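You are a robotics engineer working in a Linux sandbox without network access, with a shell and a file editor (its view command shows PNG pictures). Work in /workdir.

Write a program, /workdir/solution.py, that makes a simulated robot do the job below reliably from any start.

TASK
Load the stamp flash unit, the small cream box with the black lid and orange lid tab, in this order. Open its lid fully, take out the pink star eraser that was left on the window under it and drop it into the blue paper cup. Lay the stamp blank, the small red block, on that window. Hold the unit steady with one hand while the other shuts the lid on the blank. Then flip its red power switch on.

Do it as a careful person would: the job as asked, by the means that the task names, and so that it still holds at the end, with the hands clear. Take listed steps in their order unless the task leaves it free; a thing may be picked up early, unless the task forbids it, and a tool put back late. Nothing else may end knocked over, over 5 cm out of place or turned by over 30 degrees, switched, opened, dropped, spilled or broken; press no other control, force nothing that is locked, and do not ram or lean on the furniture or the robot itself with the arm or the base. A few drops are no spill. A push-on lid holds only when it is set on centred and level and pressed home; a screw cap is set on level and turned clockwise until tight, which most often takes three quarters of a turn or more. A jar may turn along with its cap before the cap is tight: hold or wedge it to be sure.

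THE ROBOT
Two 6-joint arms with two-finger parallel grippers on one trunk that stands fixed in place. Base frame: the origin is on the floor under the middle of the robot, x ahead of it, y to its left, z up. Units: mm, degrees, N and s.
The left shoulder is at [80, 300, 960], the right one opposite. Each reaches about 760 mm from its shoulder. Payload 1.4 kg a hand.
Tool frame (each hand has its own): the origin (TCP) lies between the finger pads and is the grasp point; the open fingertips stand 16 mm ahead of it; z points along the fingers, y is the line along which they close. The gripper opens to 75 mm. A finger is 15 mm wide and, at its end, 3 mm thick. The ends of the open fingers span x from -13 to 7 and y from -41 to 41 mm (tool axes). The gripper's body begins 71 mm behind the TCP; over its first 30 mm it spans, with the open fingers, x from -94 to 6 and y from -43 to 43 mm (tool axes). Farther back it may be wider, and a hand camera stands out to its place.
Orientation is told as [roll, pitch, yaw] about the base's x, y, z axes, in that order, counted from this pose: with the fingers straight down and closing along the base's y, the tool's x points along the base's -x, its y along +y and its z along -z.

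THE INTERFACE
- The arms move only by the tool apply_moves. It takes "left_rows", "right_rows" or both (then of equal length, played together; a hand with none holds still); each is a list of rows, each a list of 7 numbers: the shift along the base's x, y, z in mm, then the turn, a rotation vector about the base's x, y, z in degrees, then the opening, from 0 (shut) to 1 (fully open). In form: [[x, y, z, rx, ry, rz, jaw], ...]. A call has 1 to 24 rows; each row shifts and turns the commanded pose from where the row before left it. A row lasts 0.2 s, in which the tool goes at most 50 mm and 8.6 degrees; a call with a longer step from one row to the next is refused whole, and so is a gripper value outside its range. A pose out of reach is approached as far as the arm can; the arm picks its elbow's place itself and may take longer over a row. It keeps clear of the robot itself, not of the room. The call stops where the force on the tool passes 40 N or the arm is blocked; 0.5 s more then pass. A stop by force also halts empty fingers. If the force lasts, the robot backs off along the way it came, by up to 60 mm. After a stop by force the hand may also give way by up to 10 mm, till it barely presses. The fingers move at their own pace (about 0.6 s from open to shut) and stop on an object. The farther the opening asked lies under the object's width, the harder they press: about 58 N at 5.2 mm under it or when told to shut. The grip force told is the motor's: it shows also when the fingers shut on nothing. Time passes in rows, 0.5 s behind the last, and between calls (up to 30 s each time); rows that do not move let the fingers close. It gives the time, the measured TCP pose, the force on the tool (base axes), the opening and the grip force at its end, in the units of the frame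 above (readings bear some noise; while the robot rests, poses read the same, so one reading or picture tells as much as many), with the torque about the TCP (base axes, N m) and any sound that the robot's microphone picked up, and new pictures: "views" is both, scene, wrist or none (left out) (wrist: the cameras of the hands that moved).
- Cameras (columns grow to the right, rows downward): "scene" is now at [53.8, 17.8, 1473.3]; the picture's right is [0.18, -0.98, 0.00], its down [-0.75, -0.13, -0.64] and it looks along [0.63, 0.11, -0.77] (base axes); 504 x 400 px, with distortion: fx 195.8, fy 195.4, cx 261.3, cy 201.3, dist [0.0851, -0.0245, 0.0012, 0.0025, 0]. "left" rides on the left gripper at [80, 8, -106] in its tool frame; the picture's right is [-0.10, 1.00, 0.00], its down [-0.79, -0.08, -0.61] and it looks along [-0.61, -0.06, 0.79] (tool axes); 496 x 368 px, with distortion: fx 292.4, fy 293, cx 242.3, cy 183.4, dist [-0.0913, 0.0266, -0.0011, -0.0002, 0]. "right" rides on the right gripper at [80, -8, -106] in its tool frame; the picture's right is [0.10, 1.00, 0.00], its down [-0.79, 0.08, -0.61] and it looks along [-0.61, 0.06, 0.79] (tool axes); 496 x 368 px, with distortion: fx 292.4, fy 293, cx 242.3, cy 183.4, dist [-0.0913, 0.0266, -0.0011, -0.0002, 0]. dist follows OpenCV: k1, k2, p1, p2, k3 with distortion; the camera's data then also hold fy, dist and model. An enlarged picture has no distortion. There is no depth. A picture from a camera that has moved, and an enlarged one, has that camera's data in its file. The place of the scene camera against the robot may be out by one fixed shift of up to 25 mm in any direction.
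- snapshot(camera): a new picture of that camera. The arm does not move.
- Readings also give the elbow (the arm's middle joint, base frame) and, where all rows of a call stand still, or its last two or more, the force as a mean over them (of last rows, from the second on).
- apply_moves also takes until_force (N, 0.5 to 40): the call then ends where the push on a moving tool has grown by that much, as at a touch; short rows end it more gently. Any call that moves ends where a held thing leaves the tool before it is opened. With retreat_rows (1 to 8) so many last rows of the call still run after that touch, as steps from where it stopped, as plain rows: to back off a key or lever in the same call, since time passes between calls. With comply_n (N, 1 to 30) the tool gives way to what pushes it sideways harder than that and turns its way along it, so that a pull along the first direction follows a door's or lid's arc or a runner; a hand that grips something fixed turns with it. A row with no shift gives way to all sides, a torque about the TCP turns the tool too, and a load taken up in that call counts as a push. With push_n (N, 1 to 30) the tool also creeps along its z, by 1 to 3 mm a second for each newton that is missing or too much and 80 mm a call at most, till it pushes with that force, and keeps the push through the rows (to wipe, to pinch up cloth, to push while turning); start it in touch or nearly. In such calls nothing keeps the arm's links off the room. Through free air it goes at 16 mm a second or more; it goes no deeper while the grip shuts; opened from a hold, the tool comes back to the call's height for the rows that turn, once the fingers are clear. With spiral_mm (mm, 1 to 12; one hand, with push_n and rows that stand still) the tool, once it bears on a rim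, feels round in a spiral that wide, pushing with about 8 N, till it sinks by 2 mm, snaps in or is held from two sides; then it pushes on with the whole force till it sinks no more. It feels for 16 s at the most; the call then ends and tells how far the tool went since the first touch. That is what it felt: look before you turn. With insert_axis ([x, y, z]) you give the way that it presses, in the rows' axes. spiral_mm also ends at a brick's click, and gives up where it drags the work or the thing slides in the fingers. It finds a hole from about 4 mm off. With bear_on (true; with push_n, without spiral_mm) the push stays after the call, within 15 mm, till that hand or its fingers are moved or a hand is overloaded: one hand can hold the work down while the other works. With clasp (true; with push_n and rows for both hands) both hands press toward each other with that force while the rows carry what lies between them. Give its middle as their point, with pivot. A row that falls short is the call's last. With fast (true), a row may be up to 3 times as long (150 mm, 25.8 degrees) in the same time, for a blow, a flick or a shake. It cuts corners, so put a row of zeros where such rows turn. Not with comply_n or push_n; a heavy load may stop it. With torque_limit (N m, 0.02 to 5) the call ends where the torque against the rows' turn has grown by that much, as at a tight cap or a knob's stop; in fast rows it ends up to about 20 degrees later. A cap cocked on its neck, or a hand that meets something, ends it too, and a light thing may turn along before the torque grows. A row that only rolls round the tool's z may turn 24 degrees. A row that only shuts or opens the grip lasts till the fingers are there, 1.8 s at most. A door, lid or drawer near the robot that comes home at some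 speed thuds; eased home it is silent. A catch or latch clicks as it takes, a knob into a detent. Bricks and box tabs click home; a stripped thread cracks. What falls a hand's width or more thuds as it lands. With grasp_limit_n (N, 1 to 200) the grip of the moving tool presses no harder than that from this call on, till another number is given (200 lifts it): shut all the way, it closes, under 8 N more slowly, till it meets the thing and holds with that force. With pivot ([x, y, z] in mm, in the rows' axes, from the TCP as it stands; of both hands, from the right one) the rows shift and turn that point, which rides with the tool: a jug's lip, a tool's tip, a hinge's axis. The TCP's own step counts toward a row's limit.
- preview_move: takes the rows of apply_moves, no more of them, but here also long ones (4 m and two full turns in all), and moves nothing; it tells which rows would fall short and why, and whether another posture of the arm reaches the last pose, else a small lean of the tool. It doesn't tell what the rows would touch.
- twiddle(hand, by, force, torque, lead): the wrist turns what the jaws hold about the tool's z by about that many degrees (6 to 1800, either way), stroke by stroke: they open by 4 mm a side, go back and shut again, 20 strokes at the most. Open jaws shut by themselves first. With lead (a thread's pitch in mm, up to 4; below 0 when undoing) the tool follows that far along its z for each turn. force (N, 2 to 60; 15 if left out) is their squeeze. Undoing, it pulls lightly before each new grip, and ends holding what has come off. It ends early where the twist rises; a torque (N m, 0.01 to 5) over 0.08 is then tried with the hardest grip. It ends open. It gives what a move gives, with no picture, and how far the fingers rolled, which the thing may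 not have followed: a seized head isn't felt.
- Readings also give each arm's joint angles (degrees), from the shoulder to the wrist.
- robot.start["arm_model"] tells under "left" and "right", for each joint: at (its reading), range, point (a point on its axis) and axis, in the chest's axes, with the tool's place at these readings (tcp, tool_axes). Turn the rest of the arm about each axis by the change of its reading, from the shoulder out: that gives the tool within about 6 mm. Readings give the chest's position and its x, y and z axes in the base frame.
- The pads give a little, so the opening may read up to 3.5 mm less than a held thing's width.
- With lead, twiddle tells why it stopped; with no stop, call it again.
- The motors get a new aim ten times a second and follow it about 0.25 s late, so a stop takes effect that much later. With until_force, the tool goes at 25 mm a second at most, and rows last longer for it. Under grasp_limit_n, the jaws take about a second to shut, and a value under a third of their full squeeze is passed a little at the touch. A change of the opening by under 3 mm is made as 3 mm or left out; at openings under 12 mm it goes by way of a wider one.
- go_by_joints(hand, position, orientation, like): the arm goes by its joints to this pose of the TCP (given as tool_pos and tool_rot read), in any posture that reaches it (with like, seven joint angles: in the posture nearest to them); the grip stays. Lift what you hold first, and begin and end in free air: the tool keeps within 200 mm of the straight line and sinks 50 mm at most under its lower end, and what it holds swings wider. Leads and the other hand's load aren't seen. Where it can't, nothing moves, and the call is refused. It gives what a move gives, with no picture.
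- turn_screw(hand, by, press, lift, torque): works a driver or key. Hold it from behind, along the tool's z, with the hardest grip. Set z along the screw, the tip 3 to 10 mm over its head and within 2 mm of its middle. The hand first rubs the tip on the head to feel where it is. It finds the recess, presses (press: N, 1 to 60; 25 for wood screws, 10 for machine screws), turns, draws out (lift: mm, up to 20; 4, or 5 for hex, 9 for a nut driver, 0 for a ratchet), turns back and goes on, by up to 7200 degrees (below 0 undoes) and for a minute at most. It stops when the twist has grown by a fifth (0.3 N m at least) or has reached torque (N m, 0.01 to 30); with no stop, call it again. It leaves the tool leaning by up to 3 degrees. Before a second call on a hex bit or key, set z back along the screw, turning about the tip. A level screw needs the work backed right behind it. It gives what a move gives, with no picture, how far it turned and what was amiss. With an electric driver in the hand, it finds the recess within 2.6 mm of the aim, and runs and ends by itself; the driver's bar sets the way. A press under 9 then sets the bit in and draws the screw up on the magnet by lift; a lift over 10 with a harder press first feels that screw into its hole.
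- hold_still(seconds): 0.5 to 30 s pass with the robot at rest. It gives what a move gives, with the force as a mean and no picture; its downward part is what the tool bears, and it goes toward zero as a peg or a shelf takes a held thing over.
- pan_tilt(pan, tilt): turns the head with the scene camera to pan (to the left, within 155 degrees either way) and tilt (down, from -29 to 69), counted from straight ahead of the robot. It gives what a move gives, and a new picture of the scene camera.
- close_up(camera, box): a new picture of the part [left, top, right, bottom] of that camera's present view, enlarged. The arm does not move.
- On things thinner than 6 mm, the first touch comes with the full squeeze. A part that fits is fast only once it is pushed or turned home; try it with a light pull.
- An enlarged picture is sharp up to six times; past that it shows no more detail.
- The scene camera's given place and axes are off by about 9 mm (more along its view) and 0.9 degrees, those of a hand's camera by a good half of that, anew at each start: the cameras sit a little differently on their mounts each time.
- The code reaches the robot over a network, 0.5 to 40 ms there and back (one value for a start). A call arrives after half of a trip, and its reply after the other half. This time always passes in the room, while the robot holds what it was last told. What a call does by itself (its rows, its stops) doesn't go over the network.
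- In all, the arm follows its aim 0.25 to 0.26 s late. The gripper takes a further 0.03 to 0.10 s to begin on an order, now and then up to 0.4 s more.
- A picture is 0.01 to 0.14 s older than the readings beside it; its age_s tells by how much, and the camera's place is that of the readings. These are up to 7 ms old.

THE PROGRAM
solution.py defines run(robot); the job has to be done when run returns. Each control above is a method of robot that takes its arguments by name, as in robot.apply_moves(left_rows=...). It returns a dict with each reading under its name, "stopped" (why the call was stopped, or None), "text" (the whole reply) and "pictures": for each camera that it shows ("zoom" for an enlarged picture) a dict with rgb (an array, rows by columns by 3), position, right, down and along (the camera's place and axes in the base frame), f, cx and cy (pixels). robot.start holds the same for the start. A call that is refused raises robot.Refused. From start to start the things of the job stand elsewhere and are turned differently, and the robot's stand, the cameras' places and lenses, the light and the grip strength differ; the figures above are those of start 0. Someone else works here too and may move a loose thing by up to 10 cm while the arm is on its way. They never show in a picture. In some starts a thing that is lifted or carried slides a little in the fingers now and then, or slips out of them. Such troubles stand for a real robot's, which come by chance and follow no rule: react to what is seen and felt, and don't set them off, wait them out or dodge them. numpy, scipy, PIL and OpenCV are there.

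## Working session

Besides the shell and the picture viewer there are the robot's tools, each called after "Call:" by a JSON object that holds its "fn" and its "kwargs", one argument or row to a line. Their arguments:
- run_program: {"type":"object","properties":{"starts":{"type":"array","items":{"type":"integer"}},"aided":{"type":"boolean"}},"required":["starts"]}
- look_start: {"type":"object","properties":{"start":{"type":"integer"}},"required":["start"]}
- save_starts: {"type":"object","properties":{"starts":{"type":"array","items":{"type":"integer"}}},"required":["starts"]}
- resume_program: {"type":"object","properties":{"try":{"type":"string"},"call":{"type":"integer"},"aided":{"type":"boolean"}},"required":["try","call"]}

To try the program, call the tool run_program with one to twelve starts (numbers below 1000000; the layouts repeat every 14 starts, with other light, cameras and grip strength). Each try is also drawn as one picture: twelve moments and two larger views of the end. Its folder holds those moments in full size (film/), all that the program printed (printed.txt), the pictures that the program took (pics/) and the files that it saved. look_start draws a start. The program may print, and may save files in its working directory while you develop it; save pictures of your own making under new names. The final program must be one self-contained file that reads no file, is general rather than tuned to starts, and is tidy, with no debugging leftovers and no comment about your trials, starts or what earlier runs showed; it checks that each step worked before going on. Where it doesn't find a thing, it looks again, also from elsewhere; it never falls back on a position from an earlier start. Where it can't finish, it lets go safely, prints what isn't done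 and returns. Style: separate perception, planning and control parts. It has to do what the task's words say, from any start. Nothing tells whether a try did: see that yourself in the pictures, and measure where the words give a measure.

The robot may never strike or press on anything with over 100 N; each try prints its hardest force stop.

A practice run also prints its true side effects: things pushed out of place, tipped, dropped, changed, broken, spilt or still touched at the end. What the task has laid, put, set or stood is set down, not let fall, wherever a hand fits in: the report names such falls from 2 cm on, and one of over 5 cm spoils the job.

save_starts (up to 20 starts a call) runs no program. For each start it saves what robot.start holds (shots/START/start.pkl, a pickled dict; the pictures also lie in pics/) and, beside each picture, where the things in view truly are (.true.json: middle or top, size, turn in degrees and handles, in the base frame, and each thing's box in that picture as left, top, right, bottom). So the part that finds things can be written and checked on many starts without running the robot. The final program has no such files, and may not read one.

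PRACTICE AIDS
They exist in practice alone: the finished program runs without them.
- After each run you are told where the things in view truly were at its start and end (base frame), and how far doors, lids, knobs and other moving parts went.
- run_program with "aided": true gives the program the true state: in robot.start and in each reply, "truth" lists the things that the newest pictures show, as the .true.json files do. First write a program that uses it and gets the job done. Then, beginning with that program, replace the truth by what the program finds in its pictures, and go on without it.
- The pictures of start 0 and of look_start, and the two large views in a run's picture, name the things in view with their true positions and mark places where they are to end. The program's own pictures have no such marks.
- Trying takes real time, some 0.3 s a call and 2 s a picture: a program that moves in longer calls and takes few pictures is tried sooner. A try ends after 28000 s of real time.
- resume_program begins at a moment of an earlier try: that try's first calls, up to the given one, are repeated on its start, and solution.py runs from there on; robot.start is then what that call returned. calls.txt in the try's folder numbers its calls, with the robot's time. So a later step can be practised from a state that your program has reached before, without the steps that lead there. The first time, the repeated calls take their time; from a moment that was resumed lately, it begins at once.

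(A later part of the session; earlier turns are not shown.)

```bash
cd /workdir && cat src/g_planning.py
```

```text
# ======================================================================================================
# Planning: poses and routes for the hands
# ======================================================================================================

FULL_GAP = 75.0
FINGERTIP = np.array([6.5, 0.0, 16.0])
FORK_RADIUS, FORK_DEPTH, FORK_GAP = 110.0, 17.0, 25.0  # the fingers on the lid: from its hinge, from its edge, apart
ROUTE_DEMANDS = ((28, 0.4), (28, 0.12), (28, 0), (20, 0), (12, 0), (5, 0))  # room; its growth from a narrow end
SUPPORTS = ("bench", "body", "window")
TOUCHY = ("cup", "button", "lever")  # what a hand must not brush
LAST_RESORT = 500.0  # the cost of a way that comes near enough to risk it
Grip = namedtuple("Grip", "spot azimuth width skew")  # where the pads go, from which heading, how far apart and askew
Grasp = namedtuple("Grasp", "hand pose grip opening release pitch")


@functools.cache
def hand_points(side, gap):
    """Points on the hull of the fingers, the gripper's body, the wrist and the camera (tool frame)."""
    def line(*corners):
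        corners = np.array(corners, float)
        return np.vstack([np.linspace(a, b, int(norm(b - a) / 10) + 2) for a, b in zip(corners, corners[1:])])

    def block(low, high):
        grid = np.stack(np.meshgrid(*(np.linspace(a, b, int((b - a) / 22) + 2) for a, b in zip(low, high))), -1)
        return grid[(np.isclose(grid, low) | np.isclose(grid, high)).any(-1)]

    finger = np.vstack([line((6.5, 24, -72), (6.5, 24, -52), (6.5, 6.5, -10.5), (6.5, 2, 16), (-8.4, 2, 13),
                             (-60, 0, -42), (-70, 0, -72)), line((6.5, 0, 16), (6.5, 0, -72)),
                        line((-8.4, 2, 13), (-60, 17, -45), (-70, 19, -72)),
                        line((6.5, 24, -52), (-60, 17, -45))]) + Y * gap / 2
    camera = np.array([88, 9 * SIDES[side], -117])
    return np.vstack([finger, finger * [1, -1, 1], block((-94, -43, -101), (6, 43, -71)),
                      block((-80, -36, -210), (-8, 36, -123)), block(camera - 14, camera + 14),
                      line((6, 0, -125), camera - Z * 8)])


class Sweep:
    """The room that a moving hand takes up, with a margin."""

    name = "hand"

    def __init__(self, points, margin):
        self.tree, self.margin = cKDTree(points), margin

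    def distance(self, points):
        return self.tree.query(points)[0] - self.margin


def clearance(points, pose, obstacles, touching=()):
    """The least distance to the obstacles. The fingers' ends may come near the parts named in touching."""
    placed, behind = pose.at(points), points[:, 2] < -45
    return min((part.distance(placed[behind] if part.name in touching else placed).min() for part in obstacles),
               default=1000.0)


def effort(hand, pose, points, obstacles, touching=()):
    """How awkward a pose is, from the arm's stretch and the room round the hand; infinite if impossible."""
    room = clearance(points, pose, obstacles, touching)
    joints = hand.joints_for(pose, margin=4) if room > 1 else None
    if joints is None:
        return np.inf
    return max(0, 48 - joints[2]) ** 2 / 25 + max(0, 16 - room) ** 2 / 8


def cheapest(options, what):
    """The choice with the least cost among pairs of a cost and a choice."""
    cost, choice = min(options, key=lambda option: option[0], default=(np.inf, None))
    if not np.isfinite(cost):
        raise Trouble(f"found no way to {what}")
    return choice


def nearest_hand(hands, point):
    return min(hands, key=lambda hand: norm(hand.arm.points[0] - point))


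def tilt_of(pose):
    return np.degrees(np.arccos(-pose.R[2, 2]))


def tip_pose(point, azimuth, tilt):
    """The tool pose that puts the fingers' lowest corner at the point."""
    R = pointing(azimuth, tilt)
    return Pose(point - R @ FINGERTIP, R)


def grip_pose(point, azimuth, tilt):
    """The tool pose whose pads are centred just above the point."""
    return tip_pose(point + turn(Z * azimuth) @ X * np.clip(0.3 * (tilt - 36), -5, 12), azimuth, tilt)


def hover(pose, height=60.0):
    """The pose from which the hand comes down and forward to this one."""
    return pose.moved(Z * height - 0.55 * height * pose.R[:, 2] * [1, 1, 0])


def plan_route(hand, goal, points, obstacles):
    """Motor angles to the goal; the arm is raised at the shoulder as far as it takes to pass the obstacles."""
    start, end = hand.aim, hand.joints_for(goal, margin=0)
    if end is None:
        raise Trouble(f"the {hand.side} hand cannot reach {np.round(goal.p)}")

    def room(pose):
        return clearance(points, pose, obstacles)

    def free(joints, margin, slope):
        pose = hand.pose_at(joints)
        return room(pose) > min(margin, *(at_end - 2 + slope * norm(pose.p - place) for place, at_end in ends))

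    ends, up = [(pose.p, room(pose)) for pose in (hand.pose_at(start), goal)], -np.eye(6)[1]
    lifts = sorted(itertools.product((0, 2.5, 5, 8, 12, 17, 23), repeat=2), key=sum)
    for demand, (first, last) in itertools.product(ROUTE_DEMANDS, lifts):
        route = [start, start + up * first, end + up * last, end]
        if all(free(joints, *demand) for a, b in zip(route, route[1:])
               for joints in np.linspace(a, b, int(np.abs(b - a).max() / 2) + 2)):
            return route[1:]
    raise Trouble(f"found no free way for the {hand.side} hand")


def plan_outlook(hand, bench):
    """A pose well clear of the unit from which the hand's camera sees it."""
    azimuth, points = hand.arm.azimuth(bench.unit.p), hand_points(hand.side, FULL_GAP)
    spot = bench.unit.p + turn(Z * azimuth) @ [-165, 0, 175]
    poses = ((tilt, Pose(spot, pointing(azimuth, tilt))) for tilt in range(35, 71, 5))
    return cheapest(((effort(hand, pose, points, bench.obstacles()) + tilt / 2, pose) for tilt, pose in poses),
                    "look at the unit")


def plan_peek(hand, bench, target, *elevations):
    """A pose from which the hand's camera looks down on the target, at the first of these angles that suits."""
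    azimuth, points, options = hand.arm.azimuth(target), hand_points(hand.side, FULL_GAP), []
    for elevation in elevations:
        eye = target + turn(Z * azimuth) @ turn(Y * elevation) @ [-270, 0, 0]
        for tilt, roll in itertools.product(range(10, 71, 5), range(-135, 136, 15)):
            R = pointing(azimuth, tilt) @ turn(Z * roll)
            pose = Pose(eye - R @ hand.mount.p, R)
            right, down, along = (pose @ hand.mount).local(target)
            if abs(right) < 0.65 * along and -0.5 * along < down < -0.1 * along:
                off_centre = np.hypot(right, down + 0.25 * along) / along
                options.append((effort(hand, pose, points, bench.obstacles()) + abs(roll) / 30 + 4 * off_centre, pose))
        if any(cost < 15 for cost, _ in options):
            break
    return cheapest(options, "get a view")


def plan_fork(hands, bench):
    """The hand that swings the lid, and which side edge of the lid (-1 or 1) it takes between its fingers."""
    def cost(hand, edge):
        points = hand_points(hand.side, FORK_GAP)
        return sum(effort(hand, fork_pose(hand, bench.unit, edge, angle, depth), points, bench.obstacles()[:1])
                   for angle in (0, 50, LID_OPEN + 5) for depth in (-45, FORK_DEPTH))

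    return cheapest(((cost(hand, edge), (hand, edge)) for hand in hands for edge in (-1, 1)), "reach the lid")


def fork_pose(hand, unit, edge, angle, depth):
    """The fingers astride a side edge of the lid, dipping a little so that the lower one clears the body.

    At the end of the arm's reach they go less deep.
    """
    lid = lid_frame(unit, angle)
    point = lid.at((edge * (LID_HALF_WIDTH - depth + 8), -FORK_RADIUS, 1.5))
    R = lid.R @ np.array([Y, -edge * Z, -edge * X]).T
    swerve = np.clip(wrap(hand.arm.azimuth(point) - heading(R[:, 2])), -12, 12) * np.sin(np.radians(angle))
    R = turn(Z * swerve) @ turn(-edge * unit.R[:, 1] * 12 * np.cos(np.radians(angle))) @ R
    poses = [Pose(point - R[:, 2] * back, R) for back in (8, 11, 14, 17)]
    return next((pose for pose in poses if hand.joints_for(pose, margin=5) is not None), poses[-1])


def loose_fork_gap(angle):
    """The opening that slips on and off the lid; when it is shut, the body leaves less room under it."""
    return 37.0 if angle < 15 else 46.0


def fork_angle(unit, pose):
    """The angle round the hinge at which the fingers' ends stand."""
    _, back, up = unit.local(pose.at(Z * 8)) - HINGE
    return np.degrees(np.arctan2(up, -back) - 1.5 / FORK_RADIUS)


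def plan_hold(hand, bench, other, edge):
    """Where the shut fingers bear on the unit's top, clear of the swinging lid and of the other hand."""
    angles, fork = np.arange(-4, 70, 6), hand_points(other.side, loose_fork_gap(0))
    swept = [fork_pose(other, bench.unit, edge, a, d).at(fork) for a in angles for d in (-45, -15, FORK_DEPTH)]
    moving = [Sweep(np.vstack(swept), 8), *(part for angle in angles[1:8] for part in bench.fixture(angle)[1:3])]
    points, options = hand_points(hand.side, 0), []
    for u, swerve, tilt in itertools.product(range(-64, -43, 4), range(-15, 46, 10), range(45, 76, 5)):
        spot = bench.unit.at((u, -74, UNIT_TOP))
        pose = tip_pose(spot, hand.arm.azimuth(spot) + swerve * -SIDES[hand.side], tilt)
        room = clearance(points, pose, moving)
        cost = effort(hand, pose, points, bench.obstacles(), SUPPORTS) if room > 2 else np.inf
        options.append((cost - min(room, 25) + (swerve / 25) ** 2 + tilt / 15, pose))
    return cheapest(options, "hold the unit")


def plan_flip(hands, bench):
    """The hand, and its pose with one open finger under the lever and the other above the unit's top."""
    spot, options = bench.unit.at(SWITCH + [0, -18, -24]), []
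    obstacles = [part for part in bench.obstacles() if part.name not in ("lever", "plate", "display")]
    for hand, side, swerve, tilt in itertools.product(hands, (-1, 1), range(-30, 31, 6), (62, 65, 68, 71)):
        R = pointing(bench.unit.yaw + 90 + swerve, tilt) @ turn(Z * 90 * side)
        pose = Pose(spot - R @ [-1, -np.sign(R[2, 1]) * FULL_GAP / 2, 9], R)
        cost = sum(effort(hand, at, hand_points(hand.side, FULL_GAP), obstacles, ("body",))
                   for at in (pose, drawn_back(pose, 35)))
        options.append((cost + (swerve / 10) ** 2 + ((tilt - 68) / 4) ** 2, (hand, pose)))
    return cheapest(options, "reach the switch")


def drawn_back(pose, distance):
    return pose.moved(-distance * pose.R[:, 2])


def star_grips(thing, cramped):
    """The ways to take the flat eraser. When cramped: higher up and from more sides; then by its near points."""
    for angle in range(0, 360, 9 if cramped else 36):
        azimuth = thing.place.yaw + 90 + angle
        yield Grip(thing.place.at(Z * (5 if cramped else 2)), azimuth, 34.0, 0)
        if cramped > 1:
            yield Grip(thing.place.at(Z * 3) - turn(Z * azimuth) @ X * 12, azimuth, 30.0, 0)


def block_grips(thing, cramped):
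    """The ways to take a thing by two sides. When very cramped: also by its near end, and askew."""
    extent = np.ptp(thing.rest.at(thing.corners()), axis=0)
    for quarter in range(4):
        azimuth, width, depth = thing.place.yaw + 90 * quarter, extent[1 - quarter % 2], extent[quarter % 2]
        middle = thing.place.at(Z * 5)
        near_end = thing.place.at(Z * 0.4 * min(extent)) - turn(Z * azimuth) @ X * 0.28 * depth
        skews = range(-24, 25, 12) if depth > width else (-12, 0, 12)
        for spot, skew in itertools.product((middle, near_end), skews) if cramped > 1 else [(middle, 0)]:
            yield Grip(spot, azimuth + skew, width, skew)


def off_tipping(thing, azimuth):
    """How far the heading is off one from which raising the fingers rolls a fallen thing towards its foot."""
    _, across, up = thing.frame.R.T
    if thing.upright:
        return 0.0
    return wrap(azimuth - heading(up)) if abs(up[2]) < 0.5 else wrap(azimuth - heading(across), 180)


def open_gap(width, cramped=False):
    return min(width + (13 if cramped else 26), FULL_GAP)


def brush_cost(hand, bench, pose, opening, width):
    """What it costs to pass near the cup or a control, on the way down to the pose and while the jaws shut."""
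    touchy = [part for part in bench.obstacles() if part.name in TOUCHY]
    coming = min(clearance(hand_points(hand.side, opening), hover(pose, height), touchy) for height in range(0, 61, 12))
    shutting = min(clearance(hand_points(hand.side, gap), pose, touchy) for gap in (width, (width + opening) / 2))
    return np.interp(min(coming, shutting + 4), (-20, 7.9, 8, 14, 24), (5 * LAST_RESORT, LAST_RESORT, 40, 10, 0))


def grasp_options(hand, bench, thing, target, pitch, cramped):
    """Grasps with their costs. cramped (0 to 2) tells how far the search goes; cramped jaws open less."""
    obstacles, tilts = bench.obstacles(but=thing), np.arange(10, 86, 2.5 if cramped else 5)

    @functools.cache
    def arrival(swerve):
        poses = (grip_pose(target + Z * 6, hand.arm.azimuth(target) + swerve, tilt) for tilt in tilts)
        return np.array([effort(hand, pose, hand_points(hand.side, 60), obstacles, (*SUPPORTS, "cup"))
                         for pose in poses])

    for grip in (star_grips if thing is bench.eraser and thing.upright else block_grips)(thing, cramped):
        spot, azimuth, width, skew = grip
        swerve, off = wrap(azimuth - hand.arm.azimuth(spot)), off_tipping(thing, azimuth)
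        if abs(swerve) > 62 or (pitch and abs(off) > 45) or np.isinf(arrival(0)).all():
            continue
        opening = open_gap(width + 0.6 * abs(skew), cramped)
        points = hand_points(hand.side, opening)
        for turned, tilt in itertools.product({0, round(np.clip(off, -45, 45))}, tilts):
            pose, change = grip_pose(spot, azimuth, tilt), np.abs(tilts - tilt - pitch)
            ends = arrival(turned) + np.where(change <= 30, (change / 9) ** 2, np.inf)
            cost = effort(hand, pose, points, obstacles, SUPPORTS) + ends.min()
            if np.isfinite(cost):
                repeats = sum(norm(old.p - pose.p) + 2 * norm(turn_between(old.R, pose.R)) < 25 for old in thing.tried)
                cost += effort(hand, hover(pose), points, obstacles) / 2 + brush_cost(hand, bench, pose, opening, width)
                cost += (swerve / 25) ** 2 + ((tilt - 40) / 15) ** 2 + width / 15 + abs(off - turned) / 6
                release = Pose(target, pointing(hand.arm.azimuth(target) + turned, tilts[ends.argmin()]))
                yield cost + 8 * repeats + abs(skew) / 4, Grasp(hand, pose, grip, opening, release, pitch)


def plan_grasp(hands, bench, thing, target, pitch=0):
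    """The hand and grasp that take the thing and let it go just above the target, tipped by about pitch.

    A fallen thing that is not tipped is turned on the way, so that it can be tipped next.
    """
    for cramped in range(3):
        options = [option for hand in hands for option in grasp_options(hand, bench, thing, target, pitch, cramped)]
        if any(cost < LAST_RESORT for cost, _ in options):
            break
    return cheapest(options, f"carry the {thing.name} there")


def release_pose(hand, release):
    """The tool pose, turned like release, at which the held thing is centred on that place and just touches it."""
    corners = hand.hold.at(hand.load.corners()) @ release.R.T
    return release.moved(-np.array([*corners[:, :2].mean(0), corners[:, 2].min()]))


def drop_pose(hand, bench, tilt):
    """The lowest tool pose above the cup's rim that leaves the hand room, tilted about as wished."""
    points, obstacles, options = hand_points(hand.side, 60), bench.obstacles(but=hand.load), []
    for height, change in itertools.product(range(14, 55, 8), range(-10, 31, 5)):
        above = bench.cup.place.at(Z * (CUP_HEIGHT + height))
        pose = release_pose(hand, Pose(above, pointing(hand.arm.azimuth(above), tilt + change)))
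        options.append((effort(hand, pose, points, obstacles) + height / 2 + (change / 9) ** 2, pose))
    return cheapest(options, "reach the cup")


def plan_carry(hands, bench, thing, target, stopover, pitch=0):
    """A grasp that brings the thing to the target or else to the stopover, if possible with the hand nearest that."""
    for choice in ((hands, bench, thing, target, pitch), ([nearest_hand(hands, stopover)], bench, thing, stopover)):
        with contextlib.suppress(Trouble):
            return plan_grasp(*choice)
    return plan_grasp(hands, bench, thing, stopover)
```

```bash
cd /workdir && cat src/i_job.py
```

```text
# ======================================================================================================
# Control: the steps of the job
# ======================================================================================================

ATTEMPTS = 5
HOLD_FORCE, FLIP_FORCE = 8.0, 25.0
LEAD_FORCE = 0.28  # N for each degree by which the command runs ahead of the lid


class Job:
    """Each step begins by looking at how things stand, so that it can be tried again after a mishap."""

    def __init__(self, robot):
        self.rig, self.bench, self.attempt = Rig(robot), Bench(), 0
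        self.head, self.hands = Head(self.rig), [Hand(self.rig, side) for side in SIDES]

    # ---- getting about

    def travel(self, hand, goal):
        hand.travel(goal, self.bench.obstacles(but=hand.load) if self.bench.unit else [])

    def park(self, hand):
        if not hand.parked:
            side = SIDES[hand.side]
            self.travel(hand, Pose((360, side * 400, 1080), pointing(side * 18, 45)))
            hand.set_gap(FULL_GAP)
            hand.parked = True

    def clear_hands(self):
        """Puts back what a hand still holds, draws the hands away from what they touch, and parks them."""
        for hand in self.hands:
            if hand.load:
                self.set_down(hand, hand.taken_from)
            if self.bench.unit and clearance(hand.hull(), hand.pose, self.bench.obstacles()) < 8:
                hand.slide(hand.pose)
                hand.let_go(min(hand.gap + 8, FULL_GAP))
                hand.slide(drawn_back(hand.pose, 55))
            self.park(hand)

    # ---- looking

    def look_round(self, search):
        """Tries the search with the head as it is, then turned other ways."""
        for aim in sorted(Head.AIMS, key=lambda other: other != self.head.aim):
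            if aim != self.head.aim:
                self.head.turn_to(aim)
                if self.bench.unit:
                    self.head.align(self.bench)
            if search():
                return True
        return False

    def check_unit(self):
        """Parks the hands and sees where the unit stands, and how far its lid is open."""
        bench, before = self.bench, self.bench.unit
        self.clear_hands()
        angles = (bench.lid, 0, LID_OPEN, *range(12, 90, 15))
        if not self.look_round(lambda: fit_unit(self.head.enlarge(before.at(Z * 110), 280), bench, angles)):
            raise Trouble("lost sight of the unit")
        if norm(bench.unit.p - before.p) > 5:
            for hand in self.hands:
                hand.doubt_bias()

    def switch_is_on(self):
        self.check_unit()
        if not self.look_round(lambda: fit_lever(self.head.enlarge(self.bench.unit.at(SWITCH), 70), self.bench)):
            raise Trouble("the switch is not seen")
        return self.bench.lever > LEVER_ON - 5

    def seen(self, thing):
        return locate(thing, self.bench, self.head.look(), self.head.enlarge)

    def seen_by(self, hand, thing):
        view = hand.in_room(hand.look())
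        return locate(thing, self.bench, view, lambda point, radius: view)

    def find(self, thing):
        """Looks for a loose thing with the head, then with each hand's camera from above the bench."""
        if self.look_round(lambda: self.seen(thing)):
            return
        for hand in self.hands:
            self.orient(hand)
            beside = self.bench.unit.p + [-70, SIDES[hand.side] * 170, 0]
            self.travel(hand, plan_peek(hand, self.bench, beside, 60, 50))
            found = self.seen_by(hand, thing)
            self.park(hand)
            if found:
                return
        raise Trouble(f"the {thing.name} was not found")

    def sight(self, hand, thing=None):
        """Lets the hand find its true pose, the lid's angle and the thing's place from its own camera."""
        bench, view = self.bench, hand.look()
        if hand.load:
            hand.hold = fit_hold(view, hand.load, hand.hold)
        others = [part for part in bench.loose(but=thing) if not hand.load or hand.load.name not in part.name]

        def parts(x):
            return bench.fixture(bench.lid + x[0]) + blinds(others) + (thing.parts(x[1:]) if thing else [])

        def matches(fit):
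            return (thing.share(fit) if thing else max(fit.share(), fit.share(*BOLD_PARTS) - 0.1)) > 0.55

        x = hand.fix(view, parts, [1.5, 4, 4, 4], matches)
        if x is not None:
            bench.lid = bench.lid + x[0]
            if thing:
                thing.place = thing.shifted(x[1:])
        return x is not None

    def confirm(self, hand, name, thing=None):
        """Sights the unit or the thing, if need be from a second place."""
        if not self.sight(hand, thing):
            pose = hand.pose_at(hand.aim)
            hand.slide(hover(pose, 18))
            if not self.sight(hand, thing):
                raise Trouble(f"the {hand.side} hand does not see the {name} where it was")
            hand.slide(pose)

    def orient(self, hand):
        """Shows the hand the unit from a safe distance."""
        self.travel(hand, plan_outlook(hand, self.bench))
        if not self.sight(hand):
            hand.doubt_bias()
            self.confirm(hand, "unit")

    # ---- loose things

    def take(self, thing, grasp):
        """Picks the thing up. The grasp is planned anew once the hand knows its true pose."""
        hand = grasp.hand
        self.orient(hand)
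        grasp = plan_grasp([hand], self.bench, thing, grasp.release.p, grasp.pitch)
        approach = thing.place.inverse() @ grasp.pose
        thing.tried.append(grasp.pose)
        hand.opening = grasp.opening
        self.travel(hand, hover(grasp.pose))
        for height in (60, 28):
            hand.settle(hover(thing.place @ approach, height), 4)
            self.confirm(hand, thing.name, thing)
        hand.settle((thing.place @ approach).moved(Z * 6))
        hand.slide(thing.place @ approach, 5)
        hand.set_gap(0)
        if not 0.6 * grasp.grip.width < hand.gap < grasp.grip.width + 6 + 0.4 * abs(grasp.grip.skew):
            raise Trouble(f"the fingers did not close on the {thing.name}")
        thing.place = thing.shifted((0, 0, grasp.grip.skew))  # the jaws have squared it
        hand.note_load(thing)
        thing.tried.clear()
        hand.expect_no(hand.slide(hover(hand.pose_at(hand.aim), 30)))
        return grasp

    def set_down(self, hand, release):
        """Lowers the held thing until it touches, and lets go."""
        pose = release_pose(hand, release)
        eye_height = (pose @ hand.mount).p[2] - release.p[2]
        self.travel(hand, hover(pose, max(30, 50 - eye_height)))
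        self.sight(hand)
        pose = release_pose(hand, release)
        hand.settle(pose.moved(Z * 8), 2)
        hand.slide(pose.moved(Z * -8), 4)
        hand.load.place = Pose(release.p)
        hand.let_go(open_gap(hand.gap))
        hand.slide(hover(pose, 45))

    def move(self, thing, grasp):
        """Carries the thing as planned, and sees how it lies then."""
        self.set_down(grasp.hand, self.take(thing, grasp).release)
        self.clear_hands()
        self.find(thing)

    def drop_in_cup(self, hand, tilt):
        """Lets the held thing go just above the cup's rim, once the hand's camera has seen the cup under it."""
        cup = self.bench.cup
        for _ in range(4):
            pose = drop_pose(hand, self.bench, tilt)
            self.travel(hand, hover(pose, np.interp(tilt_of(pose), (45, 70), (45, 22))))
            if self.sight(hand, cup):
                hand.settle(drop_pose(hand, self.bench, tilt), 3)
                if self.sight(hand, cup) and norm(hand.load_middle()[:2] - cup.place.p[:2]) < 8:
                    hand.load.place = None
                    hand.let_go(open_gap(hand.gap))
                    hand.slide(hand.pose_at(hand.aim).moved(Z * 30))
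                    return
            elif not (self.seen(cup) or self.seen_by(hand, cup)):
                break
        raise Trouble("the cup is no longer where it was")

    def eraser_is_in_cup(self):
        """Looks into the cup with the head and, if that shows nothing, with a hand from above."""
        cup = self.bench.cup
        self.find(cup)
        if pink_in_cup(self.head.enlarge(cup.place.at(Z * 50), 110), cup):
            return True
        hand = nearest_hand(self.hands, cup.place.p)
        self.travel(hand, plan_peek(hand, self.bench, cup.place.at(Z * 30), 70, 64, 58))
        view, seen_cup = hand.in_room(hand.look()), copy.copy(cup)
        fit_thing(view, self.bench, seen_cup, cup.place.p)
        self.park(hand)
        return pink_in_cup(view, seen_cup)

    def blank_is_under_lid(self):
        """Both hands look through the gap under the shut lid; from two sides, a shift in any direction shows."""
        for hand in self.hands:
            self.travel(hand, plan_peek(hand, self.bench, self.bench.unit.at(WINDOW + Z * 12), 3))
            seen = blank_in_gap(hand.in_room(hand.look()), self.bench)
            self.park(hand)
            if not seen:
                return False
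        return True

    # ---- the lid

    def fork_lid(self, hand, edge):
        """Slips the fingers astride the lid's side edge."""
        bench = self.bench
        hand.opening = loose_fork_gap(bench.lid)
        self.travel(hand, fork_pose(hand, bench.unit, edge, bench.lid, -40))
        if bench.lid < 15:
            self.confirm(hand, "lid")
        else:
            self.sight(hand)
        hand.settle(fork_pose(hand, bench.unit, edge, bench.lid, -12))
        hand.settle(fork_pose(hand, bench.unit, edge, bench.lid, FORK_DEPTH), 3)
        hand.set_gap(FORK_GAP)

    def swing_lid(self, hand, edge, goal, press, watch=lambda: None):
        """Turns the lid to its end and presses it there. The command leads as far as the lid's resistance needs."""
        unit, way = self.bench.unit, 1 if goal else -1
        command, angle, lag = self.bench.lid, self.bench.lid, 0.0
        while way * (command - angle) < 18 / LEAD_FORCE:
            if way * (goal - angle) > 6:
                lag = max(way * (command - angle), 0)
            elif way * (command - goal) >= lag + press / LEAD_FORCE:
                break
            landing = not goal and 0 < angle < 17
            command = min(command - 7, -lag - 9) if landing else command + way * 7
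            on_arc = np.clip(np.clip(command, angle - 18, angle + 18), -3, LID_OPEN + 4)
            force = lid_frame(unit, angle).R[:, 2] * (command - on_arc) * LEAD_FORCE
            hand.push(fork_pose(hand, unit, edge, on_arc, FORK_DEPTH), force, 0.7 if landing else 8.0)
            angle = fork_angle(unit, hand.pose)
            watch()
        self.bench.lid = float(np.clip(angle - 2 * way, 0, LID_OPEN))

    def unfork_lid(self, hand, edge):
        bench = self.bench
        hand.slide(fork_pose(hand, bench.unit, edge, bench.lid, FORK_DEPTH), 12)
        hand.set_gap(loose_fork_gap(bench.lid))
        hand.settle(fork_pose(hand, bench.unit, edge, bench.lid, FORK_DEPTH), 3)
        hand.slide(fork_pose(hand, bench.unit, edge, bench.lid, -40))

    def bear_down(self, hand, pose):
        """Keeps the shut fingers pressed on the unit's top."""
        if hand.read("ft_force")[2] < HOLD_FORCE / 4:
            hand.anchor(np.zeros(6))
            hand.expect_no(hand.push(pose, -Z * HOLD_FORCE, 8.0))
        if norm(hand.pose.p - pose.p) > 14:
            raise Trouble("the holding hand is not on the unit")

    # ---- the steps

    def survey(self):
        """Moves the hands out of the way, finds the unit, the cup and the blank, and shows each hand the unit."""
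        for hand in self.hands:
            if hand.pose.p[2] < BENCH_HEIGHT + 80:
                hand.slide(hand.pose.moved(Z * 85), 30)
            self.park(hand)
            hand.calibrate_mount()

        def unit_found():
            self.bench.unit = self.head.find_unit()
            return self.bench.unit is not None

        if not self.look_round(unit_found):
            raise Trouble("the unit was not found")
        self.bench.eraser.place = self.bench.unit @ Pose(WINDOW)
        self.find(self.bench.cup)
        self.find(self.bench.blank)
        for hand in self.hands:
            self.orient(hand)
            self.park(hand)

    def open_lid(self):
        self.check_unit()
        if self.bench.lid < LID_OPEN - 2.5:
            hand, edge = plan_fork(self.hands, self.bench)
            self.orient(hand)
            self.fork_lid(hand, edge)
            self.swing_lid(hand, edge, LID_OPEN, 2 + 2 * self.attempt)
            self.unfork_lid(hand, edge)
            self.check_unit()
        if self.bench.lid < LID_OPEN - 2.5:
            raise Trouble(f"the lid is open by {self.bench.lid:.0f} degrees only")

    def bin_eraser(self):
        """Drops the eraser into the cup, by way of the unit's top if no one hand reaches both."""
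        bench = self.bench
        self.open_lid()
        if self.attempt and not self.seen(bench.eraser) and self.eraser_is_in_cup():
            return
        self.find(bench.cup)
        self.find(bench.eraser)
        mouth, stopover = bench.cup.place.at(Z * (CUP_HEIGHT + 20)), bench.unit.at((-15, -55, UNIT_TOP))
        grasp = plan_carry(self.hands, bench, bench.eraser, mouth, stopover)
        if np.allclose(grasp.release.p, stopover):
            self.move(bench.eraser, grasp)
            grasp = plan_grasp(self.hands, bench, bench.eraser, mouth)
        self.drop_in_cup(grasp.hand, tilt_of(self.take(bench.eraser, grasp).release))
        self.clear_hands()
        if not self.eraser_is_in_cup():
            raise Trouble("the eraser is not seen in the cup")

    def lay_blank(self):
        """Sets the blank down on the window. If it has fallen over, it is turned and tipped until it lies flat."""
        bench, blank = self.bench, self.bench.blank
        self.open_lid()
        self.find(blank)
        window, stopover = bench.unit.at(WINDOW), bench.unit.p + [-160, 200, 0]
        for _ in range(6):
            if not on_window(bench, blank):
                self.move(blank, plan_carry(self.hands, bench, blank, window, stopover, 0 if blank.upright else 90))
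        if not on_window(bench, blank):
            raise Trouble("the blank does not lie flat on the window")

    def shut_lid(self):
        """One hand bears down on the unit's top for as long as the other swings the lid down and presses it home."""
        bench = self.bench
        if self.attempt:
            self.lay_blank()
        self.check_unit()
        hand, edge = plan_fork(self.hands, bench)
        helper, = (other for other in self.hands if other is not hand)
        self.orient(hand)
        self.fork_lid(hand, edge)
        self.orient(helper)
        rest = plan_hold(helper, bench, hand, edge)
        self.travel(helper, hover(rest, 35))
        self.sight(helper)
        helper.set_gap(0)
        helper.settle(rest.moved(Z * 5), 2)
        helper.expect_no(helper.push(rest, -Z * HOLD_FORCE, 8.0))
        self.bear_down(helper, rest)
        if self.attempt < 2 and self.seen(bench.blank) and not on_window(bench, bench.blank):
            raise Trouble("the blank is no longer on the window")
        self.swing_lid(hand, edge, 0, 5 + 2 * self.attempt, lambda: self.bear_down(helper, rest))
        self.unfork_lid(hand, edge)
        helper.slide(hover(rest, 45), 12)
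        self.check_unit()
        if bench.lid > 1.5:
            raise Trouble(f"the lid stands open by {bench.lid:.0f} degrees")
        if not self.blank_is_under_lid():
            raise Trouble("the blank is not seen under the lid where it was laid")

    def switch_on(self):
        """Squeezes the lever up between one finger under it and the other on the unit's top."""
        if self.switch_is_on():
            return
        self.find(self.bench.cup)
        hand, pose = plan_flip(self.hands, self.bench)
        self.orient(hand)
        self.travel(hand, drawn_back(pose, 50))
        self.sight(hand)
        hand.settle(drawn_back(pose, 28), 3)
        self.confirm(hand, "switch")
        hand.settle(pose)
        up, clicks = pose.R[:, 1] * np.sign(pose.R[2, 1]), self.rig.clicks
        for gap in (60, 54, 48, 44, 40):
            if self.rig.clicks == clicks:
                hand.slide(pose.moved(up * (64 - gap) / 2))
                hand.set_gap(gap, FLIP_FORCE + 8 * self.attempt)
        hand.set_gap(FULL_GAP)
        hand.slide(drawn_back(pose.moved(up * 5), 50))
        if not self.switch_is_on():
            raise Trouble("the switch is still off")

    # ---- seeing the steps through

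    def carry_out(self, step):
        for self.attempt in range(ATTEMPTS):
            try:
                return step()
            except Trouble as trouble:
                print(f"{step.__name__}: {trouble}")
                if self.attempt == ATTEMPTS - 1:
                    raise

    def give_up(self):
        try:
            self.carry_out(self.clear_hands)
        except Trouble:
            print("The hands could not be parked.")


def run(robot):
    job = Job(robot)
    steps = [("find the things", job.survey), ("open the lid", job.open_lid),
             ("drop the eraser into the cup", job.bin_eraser), ("lay the blank on the window", job.lay_blank),
             ("shut the lid", job.shut_lid), ("switch the unit on", job.switch_on)]
    for index, (_, step) in enumerate(steps):
        try:
            job.carry_out(step)
        except Exception as error:
            print(f"Giving up ({error}). Not done: " + "; ".join(name for name, _ in steps[index:]))
            job.give_up()
            return
    print("Done: the eraser is in the cup, the blank lies under the shut lid, and the unit is on.")
```

```bash
cd /workdir && cat src/h_control.py src/f_arm.py; cat dev/res.sh dev/build.sh dev/e_res.py
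```

```text
# ======================================================================================================
# Control: the head and the hands
# ======================================================================================================

GRIP_FORCE = 30.0


class Rig:
    """The link to the robot. It keeps the newest readings and counts the clicks that were heard."""

    def __init__(self, robot):
        self.robot, self.state, self.clicks = robot, robot.start, 0

    def call(self, control, **arguments):
        try:
            reply = getattr(self.robot, control)(**arguments)
        except self.robot.Refused as refusal:
            raise Trouble(f"{control} was refused: {refusal}") from refusal
        if "left_tool_pos" in reply:
            self.state = reply
        self.clicks += "click" in str(reply.get("heard"))
        return reply


class Head:
    """The scene camera. error (a shift and a turn) corrects the pose that is given for it."""

    AIMS = ((0.0, 45.0), (25.0, 38.0), (-25.0, 38.0), (0.0, 60.0))

    def __init__(self, rig):
        self.rig, self.error, self.aim, self.wide = rig, np.zeros(6), None, None

    def corrected(self, view):
        return view.seen_from(view.pose.moved(self.error[:3], self.error[3:]))

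    def turn_to(self, aim):
        self.aim, self.wide = aim, View(self.rig.call("pan_tilt", pan=aim[0], tilt=aim[1])["pictures"]["scene"])

    def look(self):
        return self.corrected(View(self.rig.call("snapshot", camera="scene")["pictures"]["scene"]))

    def enlarge(self, point, radius):
        """An enlarged picture of what lies within the radius round the point."""
        wide = self.corrected(self.wide)
        half = np.clip(radius * wide.focal[0] / wide.pose.local(point)[2], 20, 180) * np.array([1, 0.8])
        middle = np.clip(wide.project(point), half, wide.size - half - 1)
        box = [int(edge) for edge in (*(middle - half), *(middle + half))]
        return self.corrected(View(self.rig.call("close_up", camera="scene", box=box)["pictures"]["zoom"]))

    def find_unit(self):
        """The shut unit's pose, or None. As the unit stands level on the bench, it also levels the camera."""
        for guess in unit_guesses(self.look()):
            found = fit_shut_unit(self.enlarge(guess.at(Z * 60), 230), guess)
            if found:
                self.error = self.error + found[1]
                return found[0]
        return None

    def align(self, bench):
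        """Corrects the camera's pose by the unit, after the head has turned."""
        self.error = self.error + fit_camera(self.enlarge(bench.unit.at(Z * 100), 270), bench)


class Hand:
    """One arm, moved in true poses. bias (six joint offsets and a shift) tells these from the readings.

    aim holds the motor angles at which the arm is meant to stand, command those that the robot was told.
    load is the thing in the fingers and hold its pose in the tool frame.
    """

    BIAS_SPREAD = np.array([1.0, 1.0, 1.5, 2.5, 2.5, 3.0, 16, 16, 10])
    BIAS_DRIFT = np.array([0.2, 0.15, 0.2, 0.3, 0.3, 0.4, 0.7, 0.7, 0.7])

    def __init__(self, rig, side):
        self.rig, self.side, self.arm = rig, side, Arm(rig.state, side)
        self.bias, self.covariance, self.last_fix = np.zeros(9), np.diag(self.BIAS_SPREAD ** 2), self.reading
        self.mount = self.reading.inverse() @ View(rig.state["pictures"][side]).pose
        self.opening, self.parked = FULL_GAP, False
        self.load = self.hold = self.held_gap = self.taken_from = None
        self.anchor(np.zeros(6))

    def read(self, name):
        return np.array(self.rig.state[f"{self.side}_{name}"], float)

    @property
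    def reading(self):
        turned = Rotation.from_euler("xyz", self.read("tool_rot"), degrees=True).as_matrix()
        return Pose(self.read("tool_pos"), turned @ FINGERS_DOWN)

    @property
    def joints(self):
        return self.arm.inverse(self.reading, self.read("joint angles")[Arm.JOINTS])[0]

    @property
    def gap(self):
        return float(self.read("finger_gap"))

    @property
    def pose(self):
        return self.pose_at(self.joints)

    def pose_at(self, joints, change=0.0):
        """The tool's true pose at these motor angles; change is added to the bias."""
        bias = self.bias + change
        return self.arm.forward(joints + bias[:6]).moved(bias[6:])

    def joints_for(self, goal, seed=None, margin=0.0):
        """The motor angles that bring the tool to the goal, or None."""
        seed = self.arm.seed(goal) if seed is None else seed + self.bias[:6]
        joints, miss = self.arm.inverse(goal.moved(-self.bias[6:]), seed)
        joints = joints - self.bias[:6]
        inside = (joints > self.arm.limits[:, 0] + margin).all() and (joints < self.arm.limits[:, 1] - margin).all()
        return joints if miss < 1 and inside and joints[2] > 17 + margin else None

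    def reach(self, goal):
        joints = self.joints_for(goal, self.aim)
        if joints is None:
            raise Trouble(f"the {self.side} hand cannot reach {np.round(goal.p)}")
        return joints

    def hull(self):
        """Points on the hand and on what it holds (tool frame)."""
        points = hand_points(self.side, max(self.gap, self.opening))
        return np.vstack([points, self.hold.at(self.load.corners())]) if self.load else points

    def load_middle(self):
        return (self.pose @ self.hold).at(self.load.corners()).mean(0)

    # ---- moving

    def anchor(self, sense):
        """Aims at where the arm stands. sense tells which way each joint moved last, and so how it trails."""
        self.aim, self.sense, self.trim = self.joints, sense, np.zeros(6)
        self.command = self.aim + self.lead()

    def lead(self):
        """How far the command stays ahead of the aim."""
        return Arm.FRICTION * self.sense + self.trim

    def play(self, rows, **options):
        """Runs rows of shifts and turns; tells why they were cut short, if they were."""
        jaw, stop, self.parked = float(np.clip(self.opening / FULL_GAP, 0, 1)), None, False
        rows = [[*map(float, row), jaw] for row in rows]
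        while rows and not stop:
            reply = self.rig.call("apply_moves", **{f"{self.side}_rows": rows[:24]}, **options)
            fell_short = next((key for key in reply if key.startswith(f"{self.side} hand")), None)
            stop, rows = reply["stopped"] or fell_short, rows[24:]
        if stop:
            self.rig.call("hold_still", seconds=0.8)
            self.anchor(np.zeros(6))
        if self.load and self.gap < 0.6 * self.held_gap:
            name, self.load.place, self.load = self.load.name, None, None
            raise Trouble(f"the {name} slipped out of the fingers")
        return stop

    def drive(self, commands, pace):
        """Takes the command through a list of motor angles, easing in and out, at up to pace mm a row."""
        commands = np.array([self.command, *commands])
        legs = [np.linspace(a, b, 6, endpoint=False) for a, b in zip(commands, commands[1:])]
        fine = np.vstack([*legs, commands[-1]])
        poses = [self.arm.forward(joints) for joints in fine]
        way = np.cumsum([0] + [max(norm(b.p - a.p) / pace, norm(turn_between(a.R, b.R)) / min(6.5, pace / 2.5), 1e-6)
                               for a, b in zip(poses, poses[1:])])
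        steps = np.arange(int(np.ceil(way[-1])) + 1)
        speeds = np.minimum(np.minimum(steps, steps[::-1]) + 0.5, 1)
        marks = np.r_[0, np.cumsum(speeds)] / speeds.sum() * way[-1]
        poses = [self.arm.forward(np.array([np.interp(mark, way, angles) for angles in fine.T])) for mark in marks]
        rows = [np.r_[b.p - a.p, turn_between(a.R, b.R)] for a, b in zip(poses, poses[1:])]
        self.command = commands[-1]
        return self.play(rows + [np.zeros(6)] * 2)

    def follow(self, route, pace):
        """Moves through a list of motor angles, with the command ahead by what friction holds each joint back."""
        commands = []
        for joints in route:
            self.sense = np.clip(self.sense + (joints - self.aim) / 0.15, -1, 1)
            commands += [self.aim + self.lead(), joints + self.lead()]
            self.aim = joints
        return self.drive(commands, pace)

    def expect_no(self, stop):
        if stop:
            raise Trouble(f"the {self.side} hand was stopped: {stop}")

    def travel(self, goal, obstacles):
        self.trim = np.zeros(6)
        self.expect_no(self.follow(plan_route(self, goal, self.hull(), obstacles), 22.0 if self.load else 32.0))
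        self.anchor(self.sense)

    def slide(self, goal, pace=9.0):
        """Moves on a straight line."""
        start = self.pose_at(self.aim)
        pieces = int(norm(goal.p - start.p) / 25) + 1
        return self.follow([self.reach(start.towards(goal, (k + 1) / pieces)) for k in range(pieces)], pace)

    def settle(self, goal, tolerance=1.2):
        """Slides to the goal and takes out what is left of the way (in free air).

        Friction makes a large joint jump when it turns back, so these only go on; the wrist does the rest.
        """
        self.expect_no(self.slide(goal))
        for _ in range(3):
            joints, miss = self.joints, goal.p - self.pose.p
            change = self.arm.correction(joints, miss, self.sense)
            if not tolerance < norm(miss) < 22 or norm(self.pose_at(joints + change).p - goal.p) > norm(miss) - 0.7:
                break
            self.trim = self.trim + change
            self.drive([self.aim + self.lead()], 9.0)
        if norm(self.pose.p - goal.p) > tolerance + 8:
            self.trim = np.zeros(6)
            raise Trouble(f"the {self.side} hand did not get to its place")

    def push(self, pose, force, pace=12.0):
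        """Commands the pose, and as much beyond it as makes the soft arm exert the force there."""
        self.aim, self.sense, self.trim = self.reach(pose), np.zeros(6), np.zeros(6)
        command = np.clip(self.aim + self.arm.give(self.aim, force), *(self.arm.limits + [1, -1]).T)
        command[2] = max(command[2], 18)
        return self.drive([command], pace)

    def set_gap(self, gap, force=GRIP_FORCE):
        self.opening = gap
        self.play([np.zeros(6)], grasp_limit_n=force)
        if abs(self.gap - gap) > 2:
            self.play([np.zeros(6)])

    def note_load(self, thing):
        """Notes that the fingers have shut on the thing, which centres it between them."""
        self.load, self.hold, self.held_gap = thing, self.pose.inverse() @ thing.frame, self.gap
        self.taken_from = Pose(thing.place.p, self.pose.R)
        self.hold.p[1] -= self.hold.at(thing.corners())[:, 1].mean()

    def let_go(self, gap):
        self.load = None
        self.set_gap(gap)

    # ---- seeing

    def snapshot(self):
        return View(self.rig.call("snapshot", camera=self.side)["pictures"][self.side]).seen_from(self.mount)

    def look(self):
        """A picture of the hand's camera, posed in the tool frame, with the fingers masked."""
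        view = self.snapshot()
        view.free = beside_hand(view, self.gap)
        return view

    def in_room(self, view):
        return view.seen_from(self.pose @ self.mount)

    def calibrate_mount(self):
        self.mount = fit_mount(self.snapshot(), self.gap)

    def doubt_bias(self):
        self.covariance = np.diag(self.BIAS_SPREAD ** 2)

    def fix(self, view, parts, spread, accept):
        """Fits the bias and the parameters of parts(x) to the picture. Gives the latter, or None if not accepted."""
        joints = self.joints

        def model(x):
            pose = self.pose_at(joints, x[:9])
            held = blinds(self.load.shape(pose @ self.hold)) if self.load else []
            return view.seen_from(pose @ self.mount), parts(x[9:]) + held

        moved, turned = norm(self.reading.p - self.last_fix.p), norm(turn_between(self.last_fix.R, self.reading.R))
        drift = self.BIAS_DRIFT * (1 + moved / 100 + turned / 50)
        root = np.diag(np.r_[np.zeros(9), spread])
        root[:9, :9] = np.linalg.cholesky(self.covariance + np.diag(drift ** 2))
        fit = Fit(model, root, 60, 4.0)
        if not accept(fit):
            return None
        self.bias, self.covariance, self.last_fix = self.bias + fit.x[:9], fit.covariance[:9, :9], self.reading
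        return fit.x[9:]


# ======================================================================================================
# Planning: the arms' kinematics
# ======================================================================================================


class Arm:
    """The kinematics of one arm, from the model that the robot gives of itself."""

    JOINTS = [0, 1, 3, 4, 5, 6]  # the readings of joints that move
    STIFFNESS = np.array([1400, 1400, 1400, 350, 250, 250])  # N mm a degree
    FRICTION = np.array([0.18, 0.6, 0.38, 0.22, 0.15, 0.2])  # degrees by which a moving joint trails

    def __init__(self, start, side):
        model = start["arm_model"][side]
        chest = Pose(start["chest position"], np.array(start["chest axes"], float).T)
        self.home, self.limits = np.array(model["at"])[self.JOINTS], np.array(model["range"])[self.JOINTS]
        self.points = chest.at(np.array(model["point"])[self.JOINTS])
        self.axes = direction(np.array(model["axis"])[self.JOINTS] @ chest.R.T)
        self.tool = chest @ Pose(model["tcp"], Rotation.from_matrix(np.array(model["tool_axes"]).T).as_matrix())

    def chain(self, joints):
        """The tool's pose, and a point on each joint's axis with that axis."""
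        R, p, points, axes = np.eye(3), np.zeros(3), [], []
        for point, axis, angle in zip(self.points, self.axes, joints - self.home):
            points.append(R @ point + p)
            axes.append(R @ axis)
            step = turn(axis * angle)
            R, p = R @ step, p + R @ (point - step @ point)
        return Pose(p, R) @ self.tool, np.array(points), np.array(axes)

    def forward(self, joints):
        return self.chain(joints)[0]

    def azimuth(self, point):
        """The heading of the arm's plane when the tool is at that point."""
        return heading(np.asarray(point) - self.points[0])

    def levers(self, joints):
        """How far the tool moves for a radian of each joint."""
        pose, points, axes = self.chain(joints)
        return np.cross(axes, pose.p - points)

    def give(self, joints, force):
        """How far the soft joints have to be commanded beyond their place for the tool to exert a force."""
        return self.levers(joints) @ force / self.STIFFNESS

    def correction(self, joints, shift, sense):
        """A small change of the joints that shifts the tool about so, with no large joint turning against sense."""
        slopes = np.r_[np.radians(self.levers(joints).T), 0.7 * self.chain(joints)[2].T, 0.7 * np.eye(6)]
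        back = np.where(np.arange(6) < 3, 1e-3, 2.0)
        bounds = -np.where(sense < 0, 2.0, back), np.where(sense > 0, 2.0, back)
        return lsq_linear(slopes, np.r_[shift, np.zeros(9)], bounds).x

    def seed(self, goal):
        return np.array([self.azimuth(goal.p) * self.axes[0, 2], 35, 60, 35, 90, 0])

    def inverse(self, goal, seed):
        """Joint angles for the goal, near the seed, and by how much they miss it (mm)."""
        joints = np.array(seed, float)
        for _ in range(40):
            pose, points, axes = self.chain(joints)
            miss = np.r_[goal.p - pose.p, 200 * np.radians(turn_between(pose.R, goal.R))]
            if norm(miss) < 0.1:
                break
            slopes = np.r_[np.cross(axes, pose.p - points).T, 200 * axes.T]
            step = np.degrees(np.linalg.solve(slopes.T @ slopes + 25 * np.eye(6), slopes.T @ miss))
            joints = joints + step * min(1, 20 / np.abs(step).max())
            joints[2] = max(joints[2], 12)
        return joints, norm(miss)
cd /workdir; cat src/[a-z]_*.py > /tmp/s.py; python3 - <<'E'
s=open('/tmp/s.py').read()+open('/workdir/dev/e_res.py').read()
s=s.replace("    job=Job(robot); b=job.bench\n","    pics={c:robot.snapshot(camera=c)['pictures'][c] for c in ('left','right')}; robot.start['pictures']=pics\n    job=Job(robot); b=job.bench\n")
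open('/workdir/solution.py','w').write(s+open('/workdir/dev/rec.py').read())
E
#!/bin/bash
cd /workdir
if [ "$1" = final ]; then cat src/[a-z]_*.py > solution.py; else cat src/[a-z]_*.py $1 dev/rec.py > solution.py; fi
python3 -c "import ast;ast.parse(open('/workdir/solution.py').read())" && wc -l solution.py


def run(robot):
    job=Job(robot); b=job.bench
    blank_case=robot.start['time']>200
    b.unit=Pose((670,-50,880) if 360<robot.start["time"]<375 else (620,50,880),turn(Z*-45)); b.lid=100.
    for h in job.hands:
        h.parked=True
        h.calibrate_mount()
    job.head.turn_to(Head.AIMS[0]); job.head.align(b)
    job.find(b.cup); job.find(b.blank)
    for h in job.hands: job.orient(h); job.park(h)
    job.carry_out(job.lay_blank if blank_case else job.bin_eraser)
```

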